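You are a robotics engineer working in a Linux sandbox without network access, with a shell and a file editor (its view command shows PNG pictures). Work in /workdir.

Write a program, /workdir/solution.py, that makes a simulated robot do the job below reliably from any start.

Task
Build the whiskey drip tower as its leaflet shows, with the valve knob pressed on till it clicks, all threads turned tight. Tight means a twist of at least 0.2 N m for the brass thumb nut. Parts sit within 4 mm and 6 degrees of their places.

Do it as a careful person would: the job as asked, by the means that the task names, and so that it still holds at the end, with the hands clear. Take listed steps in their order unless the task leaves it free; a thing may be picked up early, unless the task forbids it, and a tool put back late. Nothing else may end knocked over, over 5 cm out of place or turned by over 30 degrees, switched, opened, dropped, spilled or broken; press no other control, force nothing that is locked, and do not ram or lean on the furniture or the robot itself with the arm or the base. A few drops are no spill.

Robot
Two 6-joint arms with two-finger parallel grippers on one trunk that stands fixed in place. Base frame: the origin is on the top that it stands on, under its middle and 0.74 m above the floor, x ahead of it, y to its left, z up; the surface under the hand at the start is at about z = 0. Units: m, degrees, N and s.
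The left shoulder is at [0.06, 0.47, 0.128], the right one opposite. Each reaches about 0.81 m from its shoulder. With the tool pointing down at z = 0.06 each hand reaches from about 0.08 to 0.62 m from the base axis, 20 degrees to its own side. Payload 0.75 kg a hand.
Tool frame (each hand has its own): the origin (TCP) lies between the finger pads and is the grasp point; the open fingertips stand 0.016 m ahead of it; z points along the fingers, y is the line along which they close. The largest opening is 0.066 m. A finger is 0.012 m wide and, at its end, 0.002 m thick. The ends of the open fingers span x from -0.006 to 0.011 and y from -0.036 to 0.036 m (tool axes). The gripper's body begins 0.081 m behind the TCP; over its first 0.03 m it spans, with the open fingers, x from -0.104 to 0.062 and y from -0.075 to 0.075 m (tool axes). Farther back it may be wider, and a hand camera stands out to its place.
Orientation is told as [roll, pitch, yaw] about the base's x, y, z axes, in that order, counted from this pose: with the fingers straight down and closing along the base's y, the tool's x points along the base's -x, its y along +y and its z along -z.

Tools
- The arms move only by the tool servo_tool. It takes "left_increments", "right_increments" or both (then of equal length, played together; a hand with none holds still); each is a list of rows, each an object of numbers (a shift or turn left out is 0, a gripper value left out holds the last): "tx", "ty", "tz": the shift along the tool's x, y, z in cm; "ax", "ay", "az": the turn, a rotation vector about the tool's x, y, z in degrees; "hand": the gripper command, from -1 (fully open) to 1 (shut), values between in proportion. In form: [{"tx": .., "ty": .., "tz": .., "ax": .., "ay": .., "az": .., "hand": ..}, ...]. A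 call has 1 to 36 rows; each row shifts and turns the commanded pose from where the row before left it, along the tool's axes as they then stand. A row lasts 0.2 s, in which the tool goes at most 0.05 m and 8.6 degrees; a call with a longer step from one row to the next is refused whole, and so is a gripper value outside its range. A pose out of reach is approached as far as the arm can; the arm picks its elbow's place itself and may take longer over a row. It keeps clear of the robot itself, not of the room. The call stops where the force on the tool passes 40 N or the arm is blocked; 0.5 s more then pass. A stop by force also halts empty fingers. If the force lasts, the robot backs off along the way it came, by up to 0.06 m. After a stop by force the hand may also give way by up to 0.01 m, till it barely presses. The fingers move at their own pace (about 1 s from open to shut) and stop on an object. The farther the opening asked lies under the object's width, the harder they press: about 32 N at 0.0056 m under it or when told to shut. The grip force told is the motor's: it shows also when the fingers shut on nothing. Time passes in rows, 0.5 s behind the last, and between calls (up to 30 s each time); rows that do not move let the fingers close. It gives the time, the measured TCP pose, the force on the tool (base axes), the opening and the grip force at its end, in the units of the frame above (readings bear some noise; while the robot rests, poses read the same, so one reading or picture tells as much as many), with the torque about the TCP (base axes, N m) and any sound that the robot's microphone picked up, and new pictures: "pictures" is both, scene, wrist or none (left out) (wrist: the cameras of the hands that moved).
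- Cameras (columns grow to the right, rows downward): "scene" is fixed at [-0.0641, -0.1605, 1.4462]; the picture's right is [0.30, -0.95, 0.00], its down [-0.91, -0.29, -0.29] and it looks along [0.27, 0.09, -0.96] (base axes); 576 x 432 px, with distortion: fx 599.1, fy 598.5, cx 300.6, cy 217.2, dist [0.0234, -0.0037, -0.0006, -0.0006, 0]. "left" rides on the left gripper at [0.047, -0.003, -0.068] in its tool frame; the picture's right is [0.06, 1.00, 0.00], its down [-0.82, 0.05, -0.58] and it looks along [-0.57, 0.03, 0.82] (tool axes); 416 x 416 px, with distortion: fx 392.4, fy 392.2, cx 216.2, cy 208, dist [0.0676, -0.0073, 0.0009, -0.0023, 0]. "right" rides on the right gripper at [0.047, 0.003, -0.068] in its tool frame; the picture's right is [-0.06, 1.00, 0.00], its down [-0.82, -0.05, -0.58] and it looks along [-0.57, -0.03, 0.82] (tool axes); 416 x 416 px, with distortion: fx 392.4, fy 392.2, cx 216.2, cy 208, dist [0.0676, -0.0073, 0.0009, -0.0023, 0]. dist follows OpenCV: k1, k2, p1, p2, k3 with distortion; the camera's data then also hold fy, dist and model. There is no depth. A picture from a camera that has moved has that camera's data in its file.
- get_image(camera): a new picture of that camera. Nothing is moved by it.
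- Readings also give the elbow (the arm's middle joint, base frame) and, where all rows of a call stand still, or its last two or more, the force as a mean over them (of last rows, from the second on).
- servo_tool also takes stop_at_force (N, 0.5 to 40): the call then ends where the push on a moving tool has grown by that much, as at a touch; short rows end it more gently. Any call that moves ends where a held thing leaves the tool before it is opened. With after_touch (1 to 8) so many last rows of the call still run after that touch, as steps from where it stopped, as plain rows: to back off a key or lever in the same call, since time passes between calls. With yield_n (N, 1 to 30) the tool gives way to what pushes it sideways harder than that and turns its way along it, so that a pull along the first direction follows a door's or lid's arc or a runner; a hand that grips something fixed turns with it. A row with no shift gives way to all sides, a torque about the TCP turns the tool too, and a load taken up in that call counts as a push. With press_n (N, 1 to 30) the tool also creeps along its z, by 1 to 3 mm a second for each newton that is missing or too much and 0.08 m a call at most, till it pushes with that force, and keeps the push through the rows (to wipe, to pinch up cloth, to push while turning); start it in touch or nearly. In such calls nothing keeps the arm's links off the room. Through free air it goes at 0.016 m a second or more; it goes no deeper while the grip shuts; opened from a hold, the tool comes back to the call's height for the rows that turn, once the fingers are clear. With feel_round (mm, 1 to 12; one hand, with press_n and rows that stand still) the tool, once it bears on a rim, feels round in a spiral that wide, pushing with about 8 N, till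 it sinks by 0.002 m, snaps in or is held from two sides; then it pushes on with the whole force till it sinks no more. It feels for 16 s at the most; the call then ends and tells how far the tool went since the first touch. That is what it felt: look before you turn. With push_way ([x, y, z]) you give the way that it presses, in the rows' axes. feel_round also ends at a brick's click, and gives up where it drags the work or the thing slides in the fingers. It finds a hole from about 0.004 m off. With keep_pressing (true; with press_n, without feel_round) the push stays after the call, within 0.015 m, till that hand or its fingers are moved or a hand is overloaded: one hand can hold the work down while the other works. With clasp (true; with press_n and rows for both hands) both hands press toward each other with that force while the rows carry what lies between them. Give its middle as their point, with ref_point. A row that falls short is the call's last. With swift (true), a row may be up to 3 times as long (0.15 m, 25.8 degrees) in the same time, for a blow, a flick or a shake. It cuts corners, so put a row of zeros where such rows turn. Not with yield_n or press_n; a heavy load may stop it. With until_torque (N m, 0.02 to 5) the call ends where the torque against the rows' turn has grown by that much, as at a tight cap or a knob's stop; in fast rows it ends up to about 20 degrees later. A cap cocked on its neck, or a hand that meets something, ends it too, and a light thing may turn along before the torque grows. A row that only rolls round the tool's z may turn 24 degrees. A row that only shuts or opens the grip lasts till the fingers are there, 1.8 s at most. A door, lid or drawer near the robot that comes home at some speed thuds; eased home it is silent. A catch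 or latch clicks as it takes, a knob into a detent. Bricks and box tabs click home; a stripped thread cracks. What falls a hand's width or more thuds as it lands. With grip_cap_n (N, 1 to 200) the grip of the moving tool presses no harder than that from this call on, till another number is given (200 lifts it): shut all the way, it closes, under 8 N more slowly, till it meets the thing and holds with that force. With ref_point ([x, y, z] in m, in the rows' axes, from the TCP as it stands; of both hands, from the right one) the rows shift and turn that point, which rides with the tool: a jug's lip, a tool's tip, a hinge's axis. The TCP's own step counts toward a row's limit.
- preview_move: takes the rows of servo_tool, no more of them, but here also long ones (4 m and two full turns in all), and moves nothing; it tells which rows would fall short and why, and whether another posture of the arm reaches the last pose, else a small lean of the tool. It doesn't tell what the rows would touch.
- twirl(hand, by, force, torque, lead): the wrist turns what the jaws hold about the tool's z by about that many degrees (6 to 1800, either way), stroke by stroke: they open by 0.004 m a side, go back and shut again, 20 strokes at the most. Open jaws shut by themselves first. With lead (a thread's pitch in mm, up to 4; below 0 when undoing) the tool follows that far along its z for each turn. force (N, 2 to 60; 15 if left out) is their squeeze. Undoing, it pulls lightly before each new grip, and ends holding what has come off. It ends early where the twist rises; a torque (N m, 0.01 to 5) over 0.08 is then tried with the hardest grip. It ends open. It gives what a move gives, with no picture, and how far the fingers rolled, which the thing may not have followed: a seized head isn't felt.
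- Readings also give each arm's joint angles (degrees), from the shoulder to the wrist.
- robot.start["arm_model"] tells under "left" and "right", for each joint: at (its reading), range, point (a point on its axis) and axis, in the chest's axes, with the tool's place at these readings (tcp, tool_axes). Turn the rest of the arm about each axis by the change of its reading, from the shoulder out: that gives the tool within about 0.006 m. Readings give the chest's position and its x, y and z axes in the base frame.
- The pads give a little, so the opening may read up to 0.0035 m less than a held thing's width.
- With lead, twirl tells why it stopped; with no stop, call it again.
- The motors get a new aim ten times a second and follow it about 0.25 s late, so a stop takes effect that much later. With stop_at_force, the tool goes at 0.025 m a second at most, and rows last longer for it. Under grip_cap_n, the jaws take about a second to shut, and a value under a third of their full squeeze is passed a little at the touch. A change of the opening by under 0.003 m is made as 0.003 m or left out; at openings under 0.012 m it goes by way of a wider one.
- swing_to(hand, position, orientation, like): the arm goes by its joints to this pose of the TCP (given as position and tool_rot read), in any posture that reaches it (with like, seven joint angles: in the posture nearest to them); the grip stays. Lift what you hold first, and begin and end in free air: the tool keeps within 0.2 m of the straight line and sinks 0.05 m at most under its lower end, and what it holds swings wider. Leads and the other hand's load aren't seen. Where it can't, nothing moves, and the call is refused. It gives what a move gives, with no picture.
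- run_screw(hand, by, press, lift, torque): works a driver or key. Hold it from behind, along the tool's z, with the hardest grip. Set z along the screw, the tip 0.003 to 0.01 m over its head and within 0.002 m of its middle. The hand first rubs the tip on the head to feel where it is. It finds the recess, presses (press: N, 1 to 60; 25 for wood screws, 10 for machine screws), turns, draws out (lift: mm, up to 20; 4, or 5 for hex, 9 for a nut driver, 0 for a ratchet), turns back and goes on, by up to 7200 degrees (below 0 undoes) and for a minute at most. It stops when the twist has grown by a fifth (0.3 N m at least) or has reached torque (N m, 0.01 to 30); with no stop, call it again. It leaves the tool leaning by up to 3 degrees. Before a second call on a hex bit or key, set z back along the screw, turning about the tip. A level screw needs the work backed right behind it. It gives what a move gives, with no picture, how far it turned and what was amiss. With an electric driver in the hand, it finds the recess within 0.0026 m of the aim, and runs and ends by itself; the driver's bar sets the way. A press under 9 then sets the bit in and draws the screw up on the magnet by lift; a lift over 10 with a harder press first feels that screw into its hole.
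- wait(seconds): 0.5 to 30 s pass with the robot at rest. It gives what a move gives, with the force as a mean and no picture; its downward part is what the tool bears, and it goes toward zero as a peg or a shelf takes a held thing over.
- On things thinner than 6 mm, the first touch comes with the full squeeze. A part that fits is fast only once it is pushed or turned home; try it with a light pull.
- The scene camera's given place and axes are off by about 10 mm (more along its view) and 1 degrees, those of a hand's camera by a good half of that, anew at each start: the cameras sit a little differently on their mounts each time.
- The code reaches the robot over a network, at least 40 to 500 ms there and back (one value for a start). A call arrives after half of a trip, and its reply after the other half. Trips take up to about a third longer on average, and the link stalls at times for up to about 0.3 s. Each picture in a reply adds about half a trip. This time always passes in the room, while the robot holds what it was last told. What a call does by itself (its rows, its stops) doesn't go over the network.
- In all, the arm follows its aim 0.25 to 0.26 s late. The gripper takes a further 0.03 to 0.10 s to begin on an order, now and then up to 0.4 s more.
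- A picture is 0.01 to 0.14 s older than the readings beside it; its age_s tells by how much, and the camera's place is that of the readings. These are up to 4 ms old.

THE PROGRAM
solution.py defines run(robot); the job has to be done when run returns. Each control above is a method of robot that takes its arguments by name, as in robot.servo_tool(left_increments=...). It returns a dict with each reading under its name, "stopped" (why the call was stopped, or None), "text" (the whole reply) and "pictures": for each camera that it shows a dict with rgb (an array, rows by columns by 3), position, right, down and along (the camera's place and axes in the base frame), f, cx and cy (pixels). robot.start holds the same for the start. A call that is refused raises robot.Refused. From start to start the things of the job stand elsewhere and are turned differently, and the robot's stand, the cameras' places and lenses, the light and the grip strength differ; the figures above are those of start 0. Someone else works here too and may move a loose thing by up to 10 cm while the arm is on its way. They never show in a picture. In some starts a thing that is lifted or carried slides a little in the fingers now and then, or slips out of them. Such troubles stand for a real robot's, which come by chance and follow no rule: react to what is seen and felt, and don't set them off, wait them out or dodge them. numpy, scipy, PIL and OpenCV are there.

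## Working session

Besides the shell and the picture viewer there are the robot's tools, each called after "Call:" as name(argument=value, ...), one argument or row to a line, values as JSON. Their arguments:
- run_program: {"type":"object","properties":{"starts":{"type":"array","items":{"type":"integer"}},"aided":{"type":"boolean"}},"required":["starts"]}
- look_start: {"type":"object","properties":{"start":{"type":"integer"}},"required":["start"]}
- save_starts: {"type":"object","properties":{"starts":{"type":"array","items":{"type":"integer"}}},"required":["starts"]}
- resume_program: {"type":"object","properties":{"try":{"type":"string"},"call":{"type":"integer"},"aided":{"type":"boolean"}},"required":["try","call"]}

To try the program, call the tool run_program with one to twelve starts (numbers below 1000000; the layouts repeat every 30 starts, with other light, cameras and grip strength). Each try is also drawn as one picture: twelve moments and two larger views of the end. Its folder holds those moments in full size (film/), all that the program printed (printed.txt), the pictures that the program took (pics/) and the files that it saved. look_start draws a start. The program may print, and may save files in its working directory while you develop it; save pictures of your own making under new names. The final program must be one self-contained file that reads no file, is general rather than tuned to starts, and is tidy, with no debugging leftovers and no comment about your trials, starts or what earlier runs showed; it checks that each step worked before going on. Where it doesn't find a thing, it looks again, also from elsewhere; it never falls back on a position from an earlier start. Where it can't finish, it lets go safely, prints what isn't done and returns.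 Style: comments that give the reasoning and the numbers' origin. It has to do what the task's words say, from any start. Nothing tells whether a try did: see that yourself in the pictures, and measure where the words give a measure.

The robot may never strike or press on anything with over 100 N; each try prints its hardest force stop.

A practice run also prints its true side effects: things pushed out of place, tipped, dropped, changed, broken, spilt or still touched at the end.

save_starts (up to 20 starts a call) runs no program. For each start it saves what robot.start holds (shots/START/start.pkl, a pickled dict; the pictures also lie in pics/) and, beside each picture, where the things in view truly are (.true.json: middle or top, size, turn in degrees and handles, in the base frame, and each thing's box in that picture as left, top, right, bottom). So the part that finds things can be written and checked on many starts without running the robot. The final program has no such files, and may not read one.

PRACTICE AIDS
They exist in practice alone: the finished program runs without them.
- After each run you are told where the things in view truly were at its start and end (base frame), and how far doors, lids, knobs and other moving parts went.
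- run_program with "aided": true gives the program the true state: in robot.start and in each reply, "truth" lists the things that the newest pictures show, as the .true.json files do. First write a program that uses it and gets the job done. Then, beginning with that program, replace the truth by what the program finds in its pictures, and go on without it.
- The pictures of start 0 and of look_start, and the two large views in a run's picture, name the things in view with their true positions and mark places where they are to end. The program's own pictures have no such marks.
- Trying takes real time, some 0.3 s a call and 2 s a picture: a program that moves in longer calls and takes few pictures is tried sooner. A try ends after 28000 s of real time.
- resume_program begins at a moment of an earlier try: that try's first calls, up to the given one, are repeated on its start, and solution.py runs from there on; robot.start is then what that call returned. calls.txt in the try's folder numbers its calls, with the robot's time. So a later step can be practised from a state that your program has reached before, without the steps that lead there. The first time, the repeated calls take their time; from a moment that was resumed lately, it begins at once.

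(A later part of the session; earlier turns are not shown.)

```bash
cd /workdir && cat src/a_base.py src/b_arm.py
```

```text
import collections
import contextlib
import copy
import functools
import itertools
import math
import re

import cv2
import numpy as np
from scipy import linalg, ndimage, optimize
from scipy.sparse import csgraph
from scipy.spatial.transform import Rotation

MM = 0.001
DEG = math.pi / 180
UP = np.array([0.0, 0.0, 1.0])


class Trouble(Exception):
    """A step went wrong; the caller may look again and have another go."""


class NoWay(Trouble):
    """No free way or grasp was found."""


class Stopped(Trouble):
    """The robot ended a move early: by force, by torque, or because the load left the hand."""


# ---------------------------------------------------------------- geometry

def turn(axis, angle):
    """Rotation matrices about coordinate axis 0, 1 or 2, for one angle or an array of them."""
    angle = np.asarray(angle, float)
    i, j = (axis + 1) % 3, (axis + 2) % 3
    matrix = np.zeros(angle.shape + (3, 3))
    matrix[..., axis, axis] = 1
    matrix[..., i, i] = matrix[..., j, j] = np.cos(angle)
    matrix[..., j, i] = np.sin(angle)
    matrix[..., i, j] = -np.sin(angle)
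    return matrix


def frame(position=(0, 0, 0), rotation=np.eye(3)):
    """4 x 4 poses from positions and rotation matrices (both may be stacks)."""
    position, rotation = np.asarray(position, float), np.asarray(rotation, float)
    pose = np.zeros(np.broadcast_shapes(position.shape[:-1], rotation.shape[:-2]) + (4, 4))
    pose[..., :3, :3] = rotation
    pose[..., :3, 3] = position
    pose[..., 3, 3] = 1
    return pose


def turn_pose(yaw):
    return frame(rotation=turn(2, yaw))


def inverse(pose):
    rotation = np.swapaxes(pose[..., :3, :3], -1, -2)
    return frame(-(rotation @ pose[..., :3, 3:])[..., 0], rotation)


def nudge(six):
    """The pose made of a shift (first three numbers) and a rotation vector."""
    return frame(six[:3], cv2.Rodrigues(np.array(six[3:6], float))[0])


def rotation_vector(rotation):
    return Rotation.from_matrix(rotation).as_rotvec()


def carry(pose, points):
    """Points given in a pose's own axes, in the axes that the pose is given in."""
    return np.asarray(points, float) @ np.swapaxes(pose[..., :3, :3], -1, -2) + (
        pose[..., None, :3, 3] if pose.ndim > 2 else pose[:3, 3])


def raised(pose, height):
    return frame((0, 0, height)) @ pose


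def length(vectors):
    return np.linalg.norm(vectors, axis=-1)


def unit(vectors):
    return vectors / np.maximum(length(vectors), 1e-12)[..., None]


def wrap(angle):
    return (angle + math.pi) % (2 * math.pi) - math.pi


def tilt_of(pose):
    return math.acos(np.clip(pose[2, 2], -1, 1))


def yaw_of(pose):
    return math.atan2(pose[1, 0], pose[0, 0])


def leaning(heading, lean):
    """Tool axes with the fingers closing level and leaning from straight down toward `heading`.

    A positive lean has the hand's camera on top, a negative one has it underneath.
    """
    return turn(2, heading) @ turn(1, math.pi - np.asarray(lean)) @ turn(2, math.pi)


def upright_to(axis):
    """The rotation that tips z onto `axis` by the shortest way."""
    axis = unit(np.asarray(axis, float))
    hinge = np.array([-axis[1], axis[0], 0.0])
    hinge = unit(hinge) if length(hinge) > 1e-9 else np.array([1.0, 0.0, 0.0])
    return cv2.Rodrigues(hinge * math.acos(np.clip(axis[2], -1, 1)))[0]


def between(start, end, step, swing):
    """Poses on the straight way from `start` to `end` (both included), at most `step` and `swing` apart."""
    shift, spin = end[:3, 3] - start[:3, 3], rotation_vector(start[:3, :3].T @ end[:3, :3])
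    share = np.linspace(0, 1, 2 + int(max(length(shift) / step, length(spin) / swing)))[:, None]
    return frame(start[:3, 3] + share * shift, start[:3, :3] @ Rotation.from_rotvec(share * spin).as_matrix())


# ---------------------------------------------------------------- the arms

# Link lengths and joint ranges are those of robot.start["arm_model"], unwound to all joints at zero.
UPPER_ARM = np.array([0.05955, 0.0, 0.3])
FOREARM, HAND = 0.3, 0.1997
FULL_REACH = 0.601      # from shoulder to wrist, with the elbow at the end of the range below
# The ranges keep some degrees off the stops, off the stretched elbow (11 degrees) and off the
# straight wrist, where the robot's own solver could jump to another posture.
JOINT_LOW = np.array([-170, -95, 26, -165, 14, -171]) * DEG
JOINT_HIGH = np.array([170, 66, 172, 165, 122, 171]) * DEG
RUN_UP = np.array([0.6, 1.6, 1.4, 0.9, 1.0, 0.8]) * DEG     # enough to take each joint out of its sticking
STIFFNESS = np.array([290, 290, 310, 90, 115, 25])  # N m per radian: torque read over how far a joint trails
OPEN = 0.066


def deadband(joints):
    """How far each joint's command has to lead before friction lets it follow.

    Measured by coming to the same posture from both sides. The shoulder's grows with the arm's weight on it.
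    """
    elbow_reach = (turn(1, joints[1]) @ UPPER_ARM)[0]
    return np.array([0.14, np.clip(0.52 + 1.75 * elbow_reach, 0.25, 0.92), 0.36, 0.15, 0.2, 0.13]) * DEG


class Arm:
    """One arm: its true kinematics (found by calibration) and its moves in joint space."""

    def __init__(self, link, name):
        self.link, self.name = link, name
        self.side = 1.0 if name == "right" else -1.0
        self.shoulder = np.array([0.06, -0.47 * self.side, 0.128])
        self.offset = np.zeros(6)       # true joint angles less the read ones
        self.base = np.eye(4)           # small error in the place of the whole arm
        self.told_mount = inverse(self.read_pose()) @ told_camera(link.reading["pictures"][name])
        self.mount = self.told_mount    # the camera's true place in the tool's axes
        self.aim = self.joints          # the joints' command, leaving aside what holds up the arm's weight
        # The last pose arrived at, the way each joint came to it, and the trim of the aim that it took.
        self.goal, self.sense, self.trim = self.tool, np.zeros(6), np.zeros(6)
        self.opening = OPEN             # the room that the fingers take up
        self.load = None                # the part in the hand
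        self.hold = np.eye(4)           # its pose in the tool's axes
        self.grasp = None               # and how it was taken

    def chain(self, joints):
        """Elbow, wrist and tool pose of the ideal arm."""
        q = np.moveaxis(np.asarray(joints, float), -1, 0)
        axes = turn(2, self.side * q[0]) @ turn(1, q[1])
        elbow = self.shoulder + axes @ UPPER_ARM
        axes = axes @ turn(1, q[2])
        wrist = elbow + FOREARM * axes[..., 2]
        axes = axes @ turn(2, self.side * q[3]) @ turn(1, q[4]) @ turn(2, self.side * q[5])
        return elbow, wrist, frame(wrist + HAND * axes[..., 2], axes)

    def unchain(self, pose):
        """Joints of the ideal arm for a tool pose, elbow up; NaN where it is out of reach."""
        reach = pose[..., :3, 3] - HAND * pose[..., :3, 2] - self.shoulder
        upper, crook = length(UPPER_ARM), math.atan2(UPPER_ARM[0], UPPER_ARM[2])
        cosine = ((reach ** 2).sum(-1) - upper ** 2 - FOREARM ** 2) / (2 * upper * FOREARM)
        bend = np.arccos(np.where(abs(cosine) <= 1, cosine, np.nan))
        waist = np.arctan2(reach[..., 1], reach[..., 0])
        lift = (np.arctan2(length(reach[..., :2]), reach[..., 2]) - crook
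                - np.arctan2(FOREARM * np.sin(bend), upper + FOREARM * np.cos(bend)))
        rest = np.swapaxes(turn(2, waist) @ turn(1, lift + bend + crook), -1, -2) @ pose[..., :3, :3]
        return np.stack([self.side * waist, lift, bend + crook,
                         self.side * np.arctan2(rest[..., 1, 2], rest[..., 0, 2]),
                         np.arccos(np.clip(rest[..., 2, 2], -1, 1)),
                         self.side * np.arctan2(rest[..., 2, 1], -rest[..., 2, 0])], -1)

    def tool_at(self, joints):
        return self.base @ self.chain(joints + self.offset)[2]

    def joints_for(self, pose):
        return self.unchain(inverse(self.base) @ pose) - self.offset

    @staticmethod
    def in_range(joints, slack=0.0):
        """Whether postures keep to the ranges, with the block on the gripper off the forearm and the wrist off
        the waist's axis, where the waist's angle would be left to chance."""
        _, lift, elbow, _, bend, roll = np.moveaxis(joints, -1, 0)
        outward = turn(1, lift)[..., 0, :] @ UPPER_ARM + FOREARM * np.sin(lift + elbow)
        return (((joints > JOINT_LOW - slack) & (joints < JOINT_HIGH + slack)).all(-1) & (outward > 0.08 - 0.3 * slack)
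                & (bend < 102 * DEG + np.maximum(abs(roll) - 35 * DEG, 0) / 2 + slack))

    def read_pose(self):
        reading = self.link.reading
        angles = Rotation.from_euler("xyz", reading[self.name + "_tool_rot"], degrees=True)
        return frame(reading[self.name + "_position"], angles.as_matrix() @ np.diag([-1.0, 1.0, -1.0]))

    def finer_joints(self, pose):
        """The pose is told more finely than the joint angles, so take them from it where that agrees."""
        told = np.delete(self.link.reading[self.name + "_joint angles"], 2) * DEG
        joints = self.unchain(pose)
        return joints if (abs(joints - told) < 0.5 * DEG).all() else told

    @property
    def joints(self):
        return self.finer_joints(self.read_pose())

    @property
    def tool(self):
        return self.tool_at(self.joints)

    @property
    def width(self):
        return self.link.reading[self.name + "_grip_width"]

    @property
    def holding(self):
        """Whether the fingers stand as they should on the load; the pads give by up to 3.5 mm."""
        return self.load is not None and -4.5 * MM < self.width - self.grasp.width < 2 * MM

    @property
    def force(self):
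        return np.array(self.link.reading[self.name + "_wrist_force"])

    def twist_about(self, point):
        """The torque on the tool about the upright line through a point, friction included."""
        moment = self.link.reading[self.name + "_moment"]
        return (moment + np.cross(self.tool[:3, 3] - point, self.force))[2]

    def play(self, aims, **options):
        """Commands joint aims, one a row, counted on from the last aim."""
        poses, rows = self.chain(np.vstack([self.aim, aims]))[2], []
        for start, end in zip(poses, poses[1:]):
            # A row may go 0.05 m and turn 8.6 degrees.
            pieces = between(start, end, 0.048, 8.4 * DEG)
            for step in inverse(pieces[:-1]) @ pieces[1:]:
                values = np.r_[step[:3, 3] * 100, rotation_vector(step[:3, :3]) / DEG]
                rows.append(dict(zip(("tx", "ty", "tz", "ax", "ay", "az"), map(float, values))))
        for first in range(0, len(rows), 36):
            reading = self.link.call("servo_tool", **{self.name + "_increments": rows[first:first + 36]}, **options)
            if reading["stopped"]:
                self.stay()
                raise Stopped("the %s arm was stopped: %s" % (self.name, reading["stopped"]))
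        self.aim = np.array(aims[-1])
        track(self) #D

    @staticmethod
    def led(path, here, sense):
        """Aims for waypoints, with each joint led by its deadband in the sense (-1 to 1) that it last moved in."""
        aims = []
        for joints in path:
            moving = abs(joints - here) > 0.03 * DEG
            sense = np.where(moving, np.sign(joints - here), sense)
            here = np.where(moving, joints, here)
            aims.append(joints + sense * deadband(joints))
        return np.array(aims)

    def follow(self, path, **options):
        """Goes through joint waypoints. Any lag beyond the deadband is put down to sag and made up for."""
        here = self.joints
        sense = np.clip((self.aim - here) / deadband(here), -1, 1)
        self.aim = here + sense * deadband(here)
        self.play(self.led(path, here, sense), **options)

    def paced(self, corners, step=0.03, swing=6 * DEG):
        """Waypoints along a polyline in joint space, eased in and out so that the arm does not overshoot."""
        corners = np.vstack([self.joints, corners])
        fine = np.vstack([np.linspace(a, b, 2 + int(abs(b - a).max() / DEG))[1:]
                          for a, b in zip(corners, corners[1:])])
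        fine = np.vstack([corners[0], fine])
        poses = self.chain(fine)[2]
        steps = inverse(poses[:-1]) @ poses[1:]
        effort = np.maximum(length(steps[:, :3, 3]) / step, length(rotation_vector(steps[:, :3, :3])) / swing)
        effort = np.r_[0, np.cumsum(np.maximum(effort, abs(np.diff(fine, axis=0)).max(1) / (12 * DEG)) + 1e-9)]
        speeds = np.ones(math.ceil(effort[-1] + 0.9) + (effort[-1] > 1))
        speeds[0] = 0.6
        speeds[-1] = 0.3
        if len(speeds) > 2:
            speeds[-2] = 0.7
        marks = np.cumsum(speeds) / speeds.sum() * effort[-1]
        return np.stack([np.interp(marks, effort, column) for column in fine.T], -1)

    def straight(self, goal):
        """Joint waypoints that keep the tool on the straight way to a pose."""
        return self.joints_for(between(self.tool, goal, 0.01, 3 * DEG)[1:])

    def glide(self, goal, step=0.02, **options):
        """Moves the tool straight to a pose."""
        path = self.straight(goal)
        if not self.in_range(path, 3.5 * DEG).all() or abs(np.diff(np.vstack([self.joints, path]), axis=0)).max() > 1:
            raise NoWay("the %s arm cannot follow a straight way" % self.name)
        self.follow(self.paced(path, step), **options)

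    def miss(self, goal):
        """How far the underside of the load, or else the TCP, is from where it would be with the tool at a pose."""
        point = self.hold[:3, 3] if self.load else np.zeros(3)
        return carry(goal, point) - carry(self.tool, point)

    def arrive(self, goal, way, tolerance=0.7 * MM):
        """Brings the tool to rest at a pose, ready to go on along `way`.

        Friction stops a joint short by an amount that is hard to foresee but, to half a millimetre, the same
        after the same run-up. So the run-up is repeated, with the aim trimmed by the mean of what was missed.
        """
        end, start = self.joints_for(np.array([goal, frame(-0.014 * way) @ goal]))
        if not self.in_range(np.array([start, end]), 3 * DEG).all() or abs(end - self.joints).max() > 40 * DEG:
            raise NoWay("the %s arm cannot get there" % self.name)
        sense = np.where(end > start, 1, -1)
        first = start - sense * np.maximum(RUN_UP - abs(end - start), 0)
        trim = lead = sense * deadband(end)
        ramp = np.vstack([first - 2 * lead, np.linspace(first, end, 7)])
        self.follow(self.paced([first], 0.02))
        for gain in (0.8, 0.55, 0.4, 0.3):
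            self.play(ramp + trim)
            miss = self.miss(goal)
            say('      arrive', miss / MM) #D
            trim = trim + (0.9 if length(miss) > 2.5 * MM else gain) * (end - self.joints)
            if length(miss - way * (miss @ way)) < tolerance and abs(miss @ way) < 3 * tolerance:
                break
        # After a run-up each joint trails its command by just the deadband, which ties the aim to the joints again.
        self.trim = (end + trim - self.aim) / 2 + self.joints - end
        self.aim, self.goal, self.sense = self.joints + lead, goal, sense

    def edge_down(self, goal):
        """Like `arrive`, for a load that is on a rod and cannot be swung about: the run-up is straight up and down."""
        top = raised(goal, 9 * MM)
        for _ in range(4):
            self.go_through(np.vstack([between(self.goal, top, 6 * MM, DEG), between(top, goal, 2 * MM, DEG)[1:]]))
            miss = self.miss(goal)
            say('      edge', miss / MM, 'F', self.force) #D
            if length(miss * (1, 1, 0.3)) < 0.55 * MM:
                break
            self.trim = self.better_trim()

    def go_through(self, poses, trims=None, **options):
        """Goes on from the last arrival, which is about the first of the poses, with its trim or with one for each row."""
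        path = self.joints_for(poses)
        if not self.in_range(path, 4 * DEG).all():
            raise NoWay("the %s arm cannot go on" % self.name)
        aims = self.led(path[1:], path[0], self.sense)
        trims = [self.trim] if trims is None else trims
        self.play(aims + trims, **options)
        self.goal, self.sense, self.trim = poses[-1], np.sign(aims[-1] - path[-1]), trims[-1]

    def go_on(self, goal, step=0.008, **options):
        self.go_through(between(self.goal, goal, step, 5 * DEG), **options)
        say('      go_on', self.miss(goal) / MM, 'F', self.force) #D

    def better_trim(self):
        """The trim that would make up for about half of what the last move has missed its goal by."""
        return self.trim + 0.6 * (self.joints_for(self.goal) - self.joints)

    def stay(self):
        """Takes the tool's present pose as the last arrival, after the robot has moved it by its own feeling."""
        self.aim, self.goal = self.joints, self.tool
        self.trim = -self.sense * deadband(self.aim)

    def press(self, way, force, rows=4, **options):
        """Lets the robot creep along `way` until it pushes with a force."""
        before = self.tool #D
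        reading = self.link.call("servo_tool", **{self.name + "_increments": [{"tz": 0.0}] * rows}, press_n=force,
                                 push_way=[float(part) for part in way @ self.tool[:3, :3]], **options)
        say('      press', (self.tool[:3, 3] - before[:3, 3]) / MM, 'F', self.force) #D
        self.stay()
        return reading

    def bear_down(self, force, point):
        """Pushes straight down at a point that rides with the tool.

        The arm is far stiffer along the hand than across it, so aiming lower would push sideways as much as down.
        Instead each joint is wound up like a spring, by the torque that the force asks of it.
        """
        here = self.joints
        moved = carry(self.tool_at(here + 1e-4 * np.eye(6)) @ inverse(self.tool), [point])[:, 0]
        wind = -force * (moved[:, 2] - point[2]) / 1e-4 / STIFFNESS
        self.play(np.linspace(self.aim, here + wind + np.clip(3 * wind, -deadband(here), deadband(here)), 6)[1:])

    def grip(self, opening, **options):
        """Sets the fingers to an opening; 0 shuts them on whatever lies between."""
        hand = float(np.clip(1 - 2 * opening / OPEN, -1, 1))
        self.link.call("servo_tool", **{self.name + "_increments": [{"hand": hand}]}, **options)
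        self.opening = self.width

    def look(self):
        picture = self.link.robot.get_image(camera=self.name)["pictures"][self.name]
        joints = self.finer_joints(told_camera(picture) @ inverse(self.told_mount))
        return View(picture, self, joints)


class Link:
    """The robot and its latest readings."""

    def __init__(self, robot):
        self.robot, self.reading = robot, robot.start
        self.clicked = False    # whether a click has been heard since this was last cleared

    def call(self, control, **arguments):
        try:
            self.reading = getattr(self.robot, control)(**arguments)
        except self.robot.Refused as refusal:
            raise Trouble("%s was refused: %s" % (control, refusal))
        note(self.reading) #D
        self.clicked |= bool(re.search("heard.*(snap|click)", self.reading["text"]))
        return self.reading
```

```bash
cd /workdir && cat src/c_view.py src/d_cal.py src/f_room.py
```

```text
# ---------------------------------------------------------------- pictures

def told_camera(picture):
    axes = np.array([picture["right"], picture["down"], picture["along"]], float).T
    left, _, right = np.linalg.svd(axes)
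    return frame(picture["position"], left @ right)


# The corners of a finger (tool axes; y counts from its pad).
FINGER_CORNERS = np.array([(side * x, y, z) for side in (-1, 1) for x, y, z in (
    (6, 0, 17), (6, 3, 17), (12, 0, 0), (12, 9, 0), (17, 3, -20), (17, 19, -20), (24, 6, -45), (24, 27, -45))]) * MM


EDGE_FLOOR = 0.05   # change of log colour over a pixel; grain and wood texture stay about at this
MAP_RIM = 40        # empty pixels around an edge map, so that a shifted outline never runs off it


class View:
    """A picture of a hand's camera with the lens's distortion taken out, and where it was taken."""

    def __init__(self, picture, arm, joints):
        self.focal = np.array([picture["f"], picture.get("fy", picture["f"])])
        self.centre = np.array([picture["cx"], picture["cy"]])
        lens = np.array([[self.focal[0], 0, self.centre[0]], [0, self.focal[1], self.centre[1]], [0, 0, 1]])
        self.size = np.array(picture["rgb"].shape[1::-1])
        maps = cv2.initUndistortRectifyMap(lens, np.array(picture.get("dist", np.zeros(5)), float), None,
                                           lens, tuple(self.size), cv2.CV_32FC1)
        self.rgb = cv2.remap(np.asarray(picture["rgb"], np.uint8), *maps, cv2.INTER_CUBIC,
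                             borderMode=cv2.BORDER_REPLICATE)
        self.arm, self.joints, self.opening = arm, joints, arm.width
        self.place()

    def place(self):
        self.tool = self.arm.tool_at(self.joints)
        self.pose = self.tool @ self.arm.mount

    @property
    def eye(self):
        return self.pose[:3, 3]

    def project(self, points):
        local = (np.asarray(points, float) - self.eye) @ self.pose[:3, :3]
        return local[..., :2] / np.maximum(local[..., 2:], 1e-3) * self.focal + self.centre

    def bearings(self, pixels):
        """Directions through pixels, in the camera's axes."""
        flat = (np.asarray(pixels, float) - self.centre) / self.focal
        return np.concatenate([flat, np.ones(flat.shape[:-1] + (1,))], -1)

    def on_level(self, pixels, height):
        rays = self.bearings(pixels) @ self.pose[:3, :3].T
        return self.eye + rays * (height - self.eye[2]) / np.minimum(rays[..., 2:], -1e-3)

    def soft(self):
        """Log colours, in which an edge is as strong in shade as in light."""
        return cv2.GaussianBlur(np.log(self.rgb.astype(np.float32) + 20), (0, 0), 0.7)

    def wood(self):
        """The colour of the table, which fills the redder part of any picture."""
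        colours = self.soft[::6, ::6].reshape(-1, 3)
        redness = colours[:, 0] - colours[:, 2]
        return np.median(colours[redness > np.percentile(redness, 90) - 0.2], 0)

    def unhidden(self):
        """Where the hand's own fingers are not in the picture."""
        mask = np.ones(self.size[::-1], np.uint8)
        mask[:4] = mask[-4:] = mask[:, :4] = mask[:, -4:] = 0
        for side in (1, -1):
            corners = (FINGER_CORNERS + (0, self.opening / 2, 0)) * (1, side, 1)
            pixels = self.project(carry(self.pose @ inverse(self.arm.mount), corners))
            outline = cv2.convexHull(np.round(np.clip(pixels, -4000, 4000)).astype(np.int32))
            cv2.polylines(cv2.fillConvexPoly(mask, outline, 0), [outline], True, 0, 15)
        return mask > 0

    def edge_maps(self):
        """Half-size maps, one for each of eight directions, of how well a line that way lies on an edge.

        Edges across the direction count against it, so that speckle and print come out near nothing.
        """
        slopes = np.stack([cv2.Sobel(self.soft, cv2.CV_32F, i, 1 - i, scale=1 / 8) for i in (1, 0)])
        dx, dy = np.take_along_axis(slopes, np.square(slopes).sum(0).argmax(-1)[None, ..., None], -1)[..., 0]
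        thin = cv2.Canny((dx * 1e4).astype(np.int16), (dy * 1e4).astype(np.int16), 100, 100, L2gradient=True) > 0
        size = np.hypot(dx, dy)
        strength = np.clip(size / (0.6 * EDGE_FLOOR) - 0.4, 0, 1) * (thin & self.unhidden) / (size ** 2 + 1e-9)
        cosine, sine = (cv2.GaussianBlur(5 * strength * part, (0, 0), 2)[::2, ::2]
                        for part in (dy * dy - dx * dx, -2 * dx * dy))
        angle = np.arange(8)[:, None, None] * math.pi / 4
        maps = np.clip(cosine * np.cos(angle) + sine * np.sin(angle), -0.5, 1)
        return np.pad((100 * maps).astype(np.int8), ((0, 0), (MAP_RIM, MAP_RIM), (MAP_RIM, MAP_RIM)))

    def prepared(self):
        """Works out what copies of this view can share."""
        return self if self.soft.size and self.unhidden.size else None

    def clear_at(self, pixels):
        column, row = np.moveaxis(np.clip(np.round(pixels), 0, self.size - 1).astype(int), -1, 0)
        return self.unhidden[row, column]

    def shows(self, points):
        """Which points are in the picture. The camera lies between the pads, so they hide nothing else that does."""
        pixels = self.project(points)
        framed = ((pixels > 4) & (pixels < self.size - 5)).all(-1) & ((points - self.eye) @ self.pose[:3, 2] > 0.03)
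        gripped = abs((points - self.tool[:3, 3]) @ self.tool[:3, 1]) < self.opening / 2 + 1.5 * MM
        return framed & (self.clear_at(pixels) | gripped)

    def from_above(self, centre, height, half, pitch):
        """The level plane at `height` as seen from straight above: columns along x, rows along y."""
        line = np.arange(-half, half, pitch)
        x, y = np.meshgrid(centre[0] + line, centre[1] + line)
        pixels = self.project(np.stack([x, y, np.full_like(x, height)], -1))
        return sample(self.rgb, pixels, cv2.INTER_CUBIC), self.clear_at(pixels)


def sample(image, pixels, how=cv2.INTER_LINEAR):
    return cv2.remap(image, np.asarray(pixels, np.float32), None, how, borderMode=cv2.BORDER_REPLICATE)


# ---------------------------------------------------------------- calibration on the granite

SLAB_TOP = 0.018
SPECKLE_PITCH = 0.7 * MM    # about one pixel of a view from above the rods


def granite_in(view, centre, half, pitch=1.5 * MM):
    """Where a view shows busy texture that is paler than the wood: only the slab has that over a hand's width."""
    top, seen = view.from_above(centre, SLAB_TOP, half, pitch)
    top = np.log(top.astype(np.float32) + 20)
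    grey = top.mean(-1)
    busy = cv2.GaussianBlur(abs(grey - cv2.GaussianBlur(grey, (0, 0), 2)), (0, 0), 2)
    blueness = np.diff(view.soft[::8, ::8, ::2])
    pale = cv2.GaussianBlur(top[..., 2] - top[..., 0], (0, 0), 3) > np.percentile(blueness, 15) + 0.25
    return (busy > 0.04) & pale & seen, seen


def speckles(view, centre, half=0.14):
    """SIFT features of the slab's plane around `centre`: bearings in the camera's axes, and descriptors."""
    top, seen = view.from_above(centre, SLAB_TOP, half, SPECKLE_PITCH)
    granite = cv2.resize(granite_in(view, centre, half)[0].astype(np.uint8), seen.shape[::-1])
    mask = cv2.erode(granite & seen, np.ones((5, 5), np.uint8))
    spots, descriptors = cv2.SIFT_create(contrastThreshold=0.03).detectAndCompute(
        cv2.cvtColor(top, cv2.COLOR_RGB2GRAY), mask)
    if len(spots) < 8:
        return np.zeros((0, 3)), np.zeros((0, 128), np.float32)
    places = np.array([spot.pt for spot in spots]) * SPECKLE_PITCH - half + centre[:2]
    return view.bearings(view.project(np.c_[places, np.full(len(places), SLAB_TOP)])), descriptors


def on_slab(poses, bearings):
    rays = (poses[..., :3, :3] @ bearings[..., None])[..., 0]
    return poses[..., :2, 3] + rays[..., :2] * (SLAB_TOP - poses[..., 2, 3:]) / rays[..., 2:]


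def pair_up(first, second):
    """Index pairs of descriptors that match clearly better than any other (Lowe's ratio)."""
    if min(len(first), len(second)) < 8:
        return np.zeros((0, 2), int)
    found = cv2.BFMatcher().knnMatch(first, second, k=2)
    return np.array([(a.queryIdx, a.trainIdx) for a, b in found if a.distance < 0.78 * b.distance],
                    int).reshape(-1, 2)


def calibrate(views, centre):
    """Finds each arm's joint offsets and camera mount from views of the level, speckled slab.

    The same speckle has to fall on the same spot of the slab from every view. Returns the views that
    took part, and the disagreement that is left, in metres.
    """
    features = [speckles(view, centre) for view in views]
    pairs, bearings = [], []
    for i, j in itertools.combinations(range(len(views)), 2):
        found = pair_up(features[i][1], features[j][1])
        if len(found) < 20:
            continue
        a, b = features[i][0][found[:, 0]], features[j][0][found[:, 1]]
        _, agree = cv2.findHomography(on_slab(views[i].pose, a) / MM, on_slab(views[j].pose, b) / MM,
                                      cv2.RANSAC, 0.7)
        agree = np.flatnonzero(agree) if agree is not None else []
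        if len(agree) >= 20:
            # Speckles come sorted along x, so this spreads a few over what both views show.
            chosen = agree[np.linspace(0, len(agree) - 1, 9).astype(int)]
            pairs += [(i, j)] * len(chosen)
            bearings.append(np.stack([a[chosen], b[chosen]], 1))
    if not pairs:
        raise Trouble("the views of the foot have nothing in common")
    pairs, bearings = np.array(pairs), np.concatenate(bearings)
    arms = sorted({view.arm for view in views}, key=lambda arm: arm.name)
    owner = np.array([arms.index(view.arm) for view in views])
    joints = np.array([view.joints for view in views])
    # Expected sizes: joint offsets, the mount's and the arm base's shift and turn, and a reading's own error.
    per_arm = np.r_[np.array([0.8, 0.6, 0.6, 3, 3, 3]) * DEG, [8 * MM] * 3, [0.6 * DEG] * 3,
                    6 * MM, 6 * MM, 2 * MM, [0.25 * DEG] * 3]
    sizes = np.r_[np.tile(per_arm, len(arms)), np.full(joints.size, 0.05 * DEG)]

    def cameras(scaled):
        values = scaled * sizes
        read = joints + values[18 * len(arms):].reshape(-1, 6)
        poses = np.zeros((len(views), 4, 4))
        for number, arm in enumerate(arms):
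            own = values[18 * number:18 * number + 18]
            arm.offset, arm.mount = own[:6], arm.told_mount @ nudge(own[6:12])
            arm.base = frame(arm.shoulder) @ nudge(own[12:]) @ frame(-arm.shoulder)
            poses[owner == number] = arm.tool_at(read[owner == number]) @ arm.mount
        return poses

    def gaps(scaled):
        spots = on_slab(cameras(scaled)[pairs], bearings)
        return (spots[:, 0] - spots[:, 1]).ravel()

    solution = optimize.least_squares(lambda x: np.r_[gaps(x) / (0.4 * MM), x], np.zeros(len(sizes)),
                                      loss="soft_l1", f_scale=2.0, max_nfev=30, ftol=1e-4).x
    left_over = np.median(abs(gaps(solution)))
    for view, pose in zip(views, cameras(solution)):
        view.place()
        view.pose = pose
    return [views[i] for i in np.unique(pairs)], left_over


# ---------------------------------------------------------------- keeping clear

def drum(pose, radius, bottom, top):
    """An obstacle: a cylinder along the z of `pose`."""
    return pose @ frame((0, 0, (bottom + top) / 2)), (radius, 0.0, (top - bottom) / 2)


def block(pose, low, high):
    """An obstacle: a box between two corners given in the axes of `pose`."""
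    low, high = np.array(low, float), np.array(high, float)
    return pose @ frame((low + high) / 2), tuple((high - low) / 2)


def distances(points, solids):
    """How far each point is outside the nearest of the solids."""
    points = points.astype(np.float32)
    nearest = np.full(points.shape[:-1], 1.0, np.float32)
    flat = points.reshape(-1, 3)
    low, high = flat.min(0) - 0.08, flat.max(0) + 0.08
    for pose, half in solids:
        extent = abs(pose[:3, :3]) @ (half[0], half[1] or half[0], half[2])
        if (pose[:3, 3] + extent < low).any() or (pose[:3, 3] - extent > high).any():
            continue
        x, y, z = abs(pose[:3, :3].T.astype(np.float32) @ (flat - pose[:3, 3].astype(np.float32)).T)
        over = [x - half[0], y - half[1]] if half[1] else [np.sqrt(x * x + y * y) - half[0]]
        over.append(z - half[2])
        outside = np.sqrt(sum(np.maximum(side, 0) ** 2 for side in over))
        np.minimum(nearest, (outside + np.minimum(np.maximum.reduce(over), 0)).reshape(nearest.shape), out=nearest)
    return nearest


# Balls (x, y, z, radius in mm, tool axes) that cover the gripper, as measured in pictures of it.
# A finger's y counts from its pad.
FINGER_BALLS = np.array([(side * x, y, z, radius) for side in (-1, 1) for x, y, z, radius in (
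    (3.5, 1.5, 15, 2), (5, 3, 9, 3), (7.5, 4.5, 1, 4.5), (8.5, 7, -9, 7), (9, 11, -21, 9),
    (12, 15, -35, 12), (13, 16, -49, 12), (7, 15, -64, 12))]) * MM
BODY_BALLS = np.array(
    [(x, y, -84, 13) for x in (-7, 7) for y in (-64, -46, -28, -10, 10, 28, 46, 64)]        # the rail
    + [(-27, 0, -90, 18), (25, 0, -86, 15), (50, 0, -76, 12), (50, 0, -88, 13)]             # plate, camera
    + [(x, y, z, 17) for x in (-101, -78) for y in (-11, 11) for z in (-106, -124)]         # the block opposite
    + [(-52, 0, -112, 20), (-15, 0, -115, 31), (0, 0, -150, 36), (0, 0, -195, 42)]) * MM    # motor and wrist
ARM_RADIUS = 0.04


def hand_balls(opening):
    one = FINGER_BALLS + (0, opening / 2, 0, 0)
    return np.vstack([one, one * (1, -1, 1, 1), BODY_BALLS])


def arm_balls(arm, joints, opening, load_balls=None):
    """Centres (poses x balls x 3) and radii of the balls that cover an arm and what it holds."""
    elbow, wrist, _ = arm.chain(joints + arm.offset)
    balls = hand_balls(opening) if load_balls is None else np.vstack([hand_balls(opening), load_balls])
    links = [elbow + share * (wrist - elbow) for share in np.linspace(0, 0.85, 6)]
    # The upper arm runs straight out and only then bends toward the elbow.
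    upper = (turn(2, arm.side * joints[:, 0]) @ turn(1, joints[:, 1]))[..., 2]
    links += [arm.shoulder + reach * upper for reach in (0.16, 0.23, 0.3)]
    centres = np.concatenate([carry(arm.tool_at(joints), balls[:, :3]), np.stack(links, 1)], 1)
    return centres, np.r_[balls[:, 3], [ARM_RADIUS] * 5, 0.035, 0.045, 0.05, 0.055]


def arm_solids(arm, joints):
    """An arm as an obstacle to the other one, and to its sight."""
    elbow, wrist, _ = arm.chain(joints + arm.offset)
    tool, pad = arm.tool_at(joints), arm.opening / 2
    fingers = [block(tool @ turn_pose(side), (-x, pad + inner, back), (x, pad + outer, front))
               for side in (0, math.pi) for x, inner, outer, back, front in
               np.array([(9, 0, 6, 4, 17), (14, 0, 14, -18, 4), (24, 3, 27, -72, -18)]) * MM]
    return fingers + [block(tool, (-0.03, -0.077, -0.097), (0.03, 0.077, -0.07)),
                      block(tool, (0, -0.012, -0.1), (0.064, 0.012, -0.066)),
                      block(tool, (-0.118, -0.028, -0.14), (0, 0.028, -0.09)), drum(tool, 0.045, -0.24, -0.09),
                      drum(frame(elbow, upright_to(wrist - elbow)), ARM_RADIUS, -0.04, FOREARM)]


class Room:
    """All that an arm must not touch, and ways around it."""

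    def __init__(self, arms):
        self.arms = arms
        self.parts = []
        here = np.eye(4)
        # The table, the walls that close in on it, the camera mast and the arms' own bases.
        self.fixed = [block(here, (-1, -1, -1), (2, 1, 0)), block(here, (0.69, -1, -1), (2, 1, 2)),
                      block(here, (-1, 0.62, -1), (2, 2, 2)), block(here, (-1, -2, -1), (2, -0.58, 2)),
                      drum(here, 0.055, 0, 0.03), drum(here, 0.035, 0, 2)]
        self.fixed += [drum(frame(arm.shoulder * (1, 1, 0)), radius, 0, top)
                       for arm in arms for radius, top in ((0.108, 0.02), (0.075, 0.16))]
        self.pegs = []      # what the decks lay on
        self.unseen = []    # stand-ins for things that have not been looked at yet
        self.bumps = []     # (arm, posture) where something unknown was met

    def known(self):
        """The parts, but for the trays, that stand where they are thought to."""
        return [part for part in self.parts
                if not part.astray and part.shape is not TRAY and all(part is not arm.load for arm in self.arms)]

    def solids(self, arm, without=()):
        solids = self.fixed + self.pegs
        for part in self.parts:
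            if part not in without and all(part is not each.load for each in self.arms):
                solids = solids + part.shape.solids(part.pose)
        for other in self.arms:
            if other is not arm:
                solids = solids + arm_solids(other, other.joints)
                if other.load and other.load not in without:
                    solids = solids + other.load.shape.solids(other.tool @ other.hold)
        return solids

    def ball_gaps(self, arm, joints, opening=None, load_balls=None, without=()):
        """How far each ball of an arm is from anything, for a stack of postures; -1 where a joint is out of range."""
        joints = np.asarray(joints, float)
        flat = joints.reshape(-1, 6)
        opening = arm.opening if opening is None else opening
        gaps = np.full((len(flat), len(arm_balls(arm, np.zeros((1, 6)), opening, load_balls)[1])), -1.0)
        usable = np.flatnonzero(arm.in_range(flat, 4 * DEG))
        solids = self.solids(arm, without) + self.unseen
        for first in range(0, len(usable), 400):
            some = usable[first:first + 400]
            centres, radii = arm_balls(arm, flat[some], opening, load_balls)
            gaps[some] = distances(centres, solids) - radii
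        return gaps.reshape(joints.shape[:-1] + gaps.shape[-1:])

    def gaps(self, arm, joints, **options):
        return self.ball_gaps(arm, joints, **options).min(-1)

    def crowding(self, arm, joints, opening, without=()):
        """A cost for working in each of a stack of postures: near 0 in the open, infinite where it cannot be done."""
        gaps = self.ball_gaps(arm, joints, opening, without=without)
        # The fingertips are placed to a millimetre or so; the rest of the hand and the arm are known less well.
        needed = np.full(gaps.shape[-1], 12 * MM)
        balls = hand_balls(opening)
        needed[:len(balls)] = 1 * MM + 0.025 * length(balls[:, ::2][:, :2] - (0, 0.016))
        ease = np.maximum(gaps / needed, -2)
        spare = np.minimum(joints - JOINT_LOW, JOINT_HIGH - joints)
        cost = np.exp(0.7 * (1 - ease)).max(-1) + 0.1 * np.exp(0.7 * (1 - ease)).sum(-1)
        cost = cost + np.exp(-np.maximum(spare, 0) / (7 * DEG)).sum(-1) + 12 * np.maximum(1 - ease.min(-1), 0)
        # A load that sits 2 degrees askew in the hand moves the wrist by about 8 mm, so that much reach is kept in hand.
        cost = cost + 2.5 * np.exp((length(arm.chain(joints)[1] - arm.shoulder) - FULL_REACH) / (8 * MM))
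        # The balls err on the large side, so a slight overlap is dear but not ruled out.
        return np.where((gaps > 0.5 * needed - 2 * MM).all(-1) & arm.in_range(joints), cost, np.inf)

    def route(self, arm, start, goal, margin):
        """Corners of a free way in joint space: the shortest through a handful of lifted postures."""
        load_balls = arm.load.shape.balls(arm.hold) if arm.load else None
        ends = arm.tool_at(np.array([start, goal]))
        end_gaps = np.maximum(self.gaps(arm, [start, goal], load_balls=load_balls), -0.012)

        def free(joints):
            # Next to its ends a way may pass as near to things as the ends themselves do; a narrow one, all along.
            away = length(arm.tool_at(joints)[:, None, :3, 3] - ends[:, :3, 3])
            needed = np.minimum(margin, (end_gaps - 1 * MM + min(12 * margin - 0.03, 0.15) * away).min(1))
            for bumped, posture in self.bumps:
                needed[(bumped is arm) & (abs(joints - posture)[:, :5].max(1) < 4 * DEG)] = np.inf
            return self.gaps(arm, joints, load_balls=load_balls) >= needed

        lifted = [raised(end @ frame((0, 0, -back)), up) for end in ends
                  for back in (0, 0.05, 0.11) for up in (0, 0.03, 0.06, 0.11, 0.18, 0.26) if back or up]
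        lifted += [frame(up * UP - back * unit(end[:3, 2] * (1, 1, 0))) @ end for end in ends
                   for back in (0.05, 0.11) for up in (0.01, 0.03, 0.06, 0.11)]
        nodes = arm.joints_for(np.array(lifted))
        chance = np.random.default_rng(0)
        blocked, passed = set(), set()
        nodes = np.vstack([start, goal, nodes[arm.in_range(nodes) & free(np.nan_to_num(nodes))]])
        for _ in range(4):
            tips = arm.tool_at(nodes)[:, :3, 3]
            # Going along low down counts for more, since things there may have been moved unseen.
            low = np.clip(1.2 - np.minimum(tips[:, None, 2], tips[:, 2]) / 0.15, 0, 1)
            cost = (length(tips[:, None] - tips) + 3 * low * length(tips[:, None, :2] - tips[:, :2])
                    + 0.15 * abs(nodes[:, None] - nodes).max(-1) + 0.03)
            for _ in range(120):
                for i, j in blocked:
                    cost[i, j] = cost[j, i] = 0
                _, before = csgraph.dijkstra(cost, indices=0, return_predecessors=True)
                if before[1] < 0:
                    break
                way = [1]
                while way[0]:
                    way.insert(0, before[way[0]])
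                for i, j in zip(way, way[1:]):
                    if (i, j) not in passed:
                        count = 3 + int(max(length(tips[i] - tips[j]) / max(0.7 * margin, 0.006),
                                            abs(nodes[i] - nodes[j]).max() / (2.5 * DEG)))
                        if not free(np.linspace(nodes[i], nodes[j], count)[1:-1]).all():
                            blocked.add((i, j))
                            break
                        passed.add((i, j))
                else:
                    return nodes[way[1:]]
            extra = start + chance.random((60, 1)) * (goal - start) + chance.normal(size=(60, 6)) * 0.45
            extra = extra[arm.in_range(extra)]
            nodes = np.vstack([nodes, extra[free(extra)][:14]])
        return None

    def travel(self, arm, goal, margins=(0.022, 0.011, 0.006, 0.003)):
        """Takes an arm through free air to a posture; a narrow way is taken slowly, with a stop at each corner."""
        for margin in margins:
            corners = self.route(arm, arm.joints, goal, margin)
            if corners is not None:
                break
        else:
            raise NoWay("no free way for the %s arm" % arm.name)
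        say('      travel', arm.name, len(corners), margin) if margin < 0.02 else 0 #D
        for leg in corners[:, None] if arm.load or margin < 0.02 else [corners]:
            path = np.vstack([arm.joints, arm.paced(leg, min(1.4 * margin + 0.005, 0.03))])
            try:
                arm.follow(path[1:])
            except Stopped as stop:
                if arm.load and not arm.holding:
                    raise
                reached = length(path - arm.joints).argmin()
                self.bumps.append((arm, path[min(reached + 1, len(path) - 1)]))
                arm.follow(arm.paced(path[reached::-1][:4], 0.015))
                raise NoWay(str(stop))

    def viewpoints(self, arm, target, ranges, elevations, margin=0.018, without=(), width=0.015):
        """Free postures whose camera has `target` in its middle and in plain sight; and their ways of looking."""
        heading, elevation, roll, distance = (grid.ravel() for grid in np.meshgrid(
            np.arange(0, 360, 20) * DEG, np.array(elevations) * DEG, np.arange(0, 360, 45) * DEG, ranges))
        axes = turn(2, heading) @ turn(1, math.pi / 2 + elevation) @ turn(2, roll)
        eyes = target - axes[..., 2] * distance[:, None]
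        joints = arm.joints_for(frame(eyes, axes) @ inverse(arm.mount))
        good = np.flatnonzero(arm.in_range(joints) & (abs(joints[:, 3]) < 100 * DEG))
        if len(good):
            share = np.linspace(0.1, 0.85, 14)[:, None, None]
            sight = distances(eyes[good] + share * (target - eyes[good]), self.solids(arm, without))
            good = good[(sight > width * share[..., 0]).all(0)]
        if len(good):
            good = good[self.gaps(arm, joints[good]) > margin]
        return joints[good], axes[good, :, 2]
```

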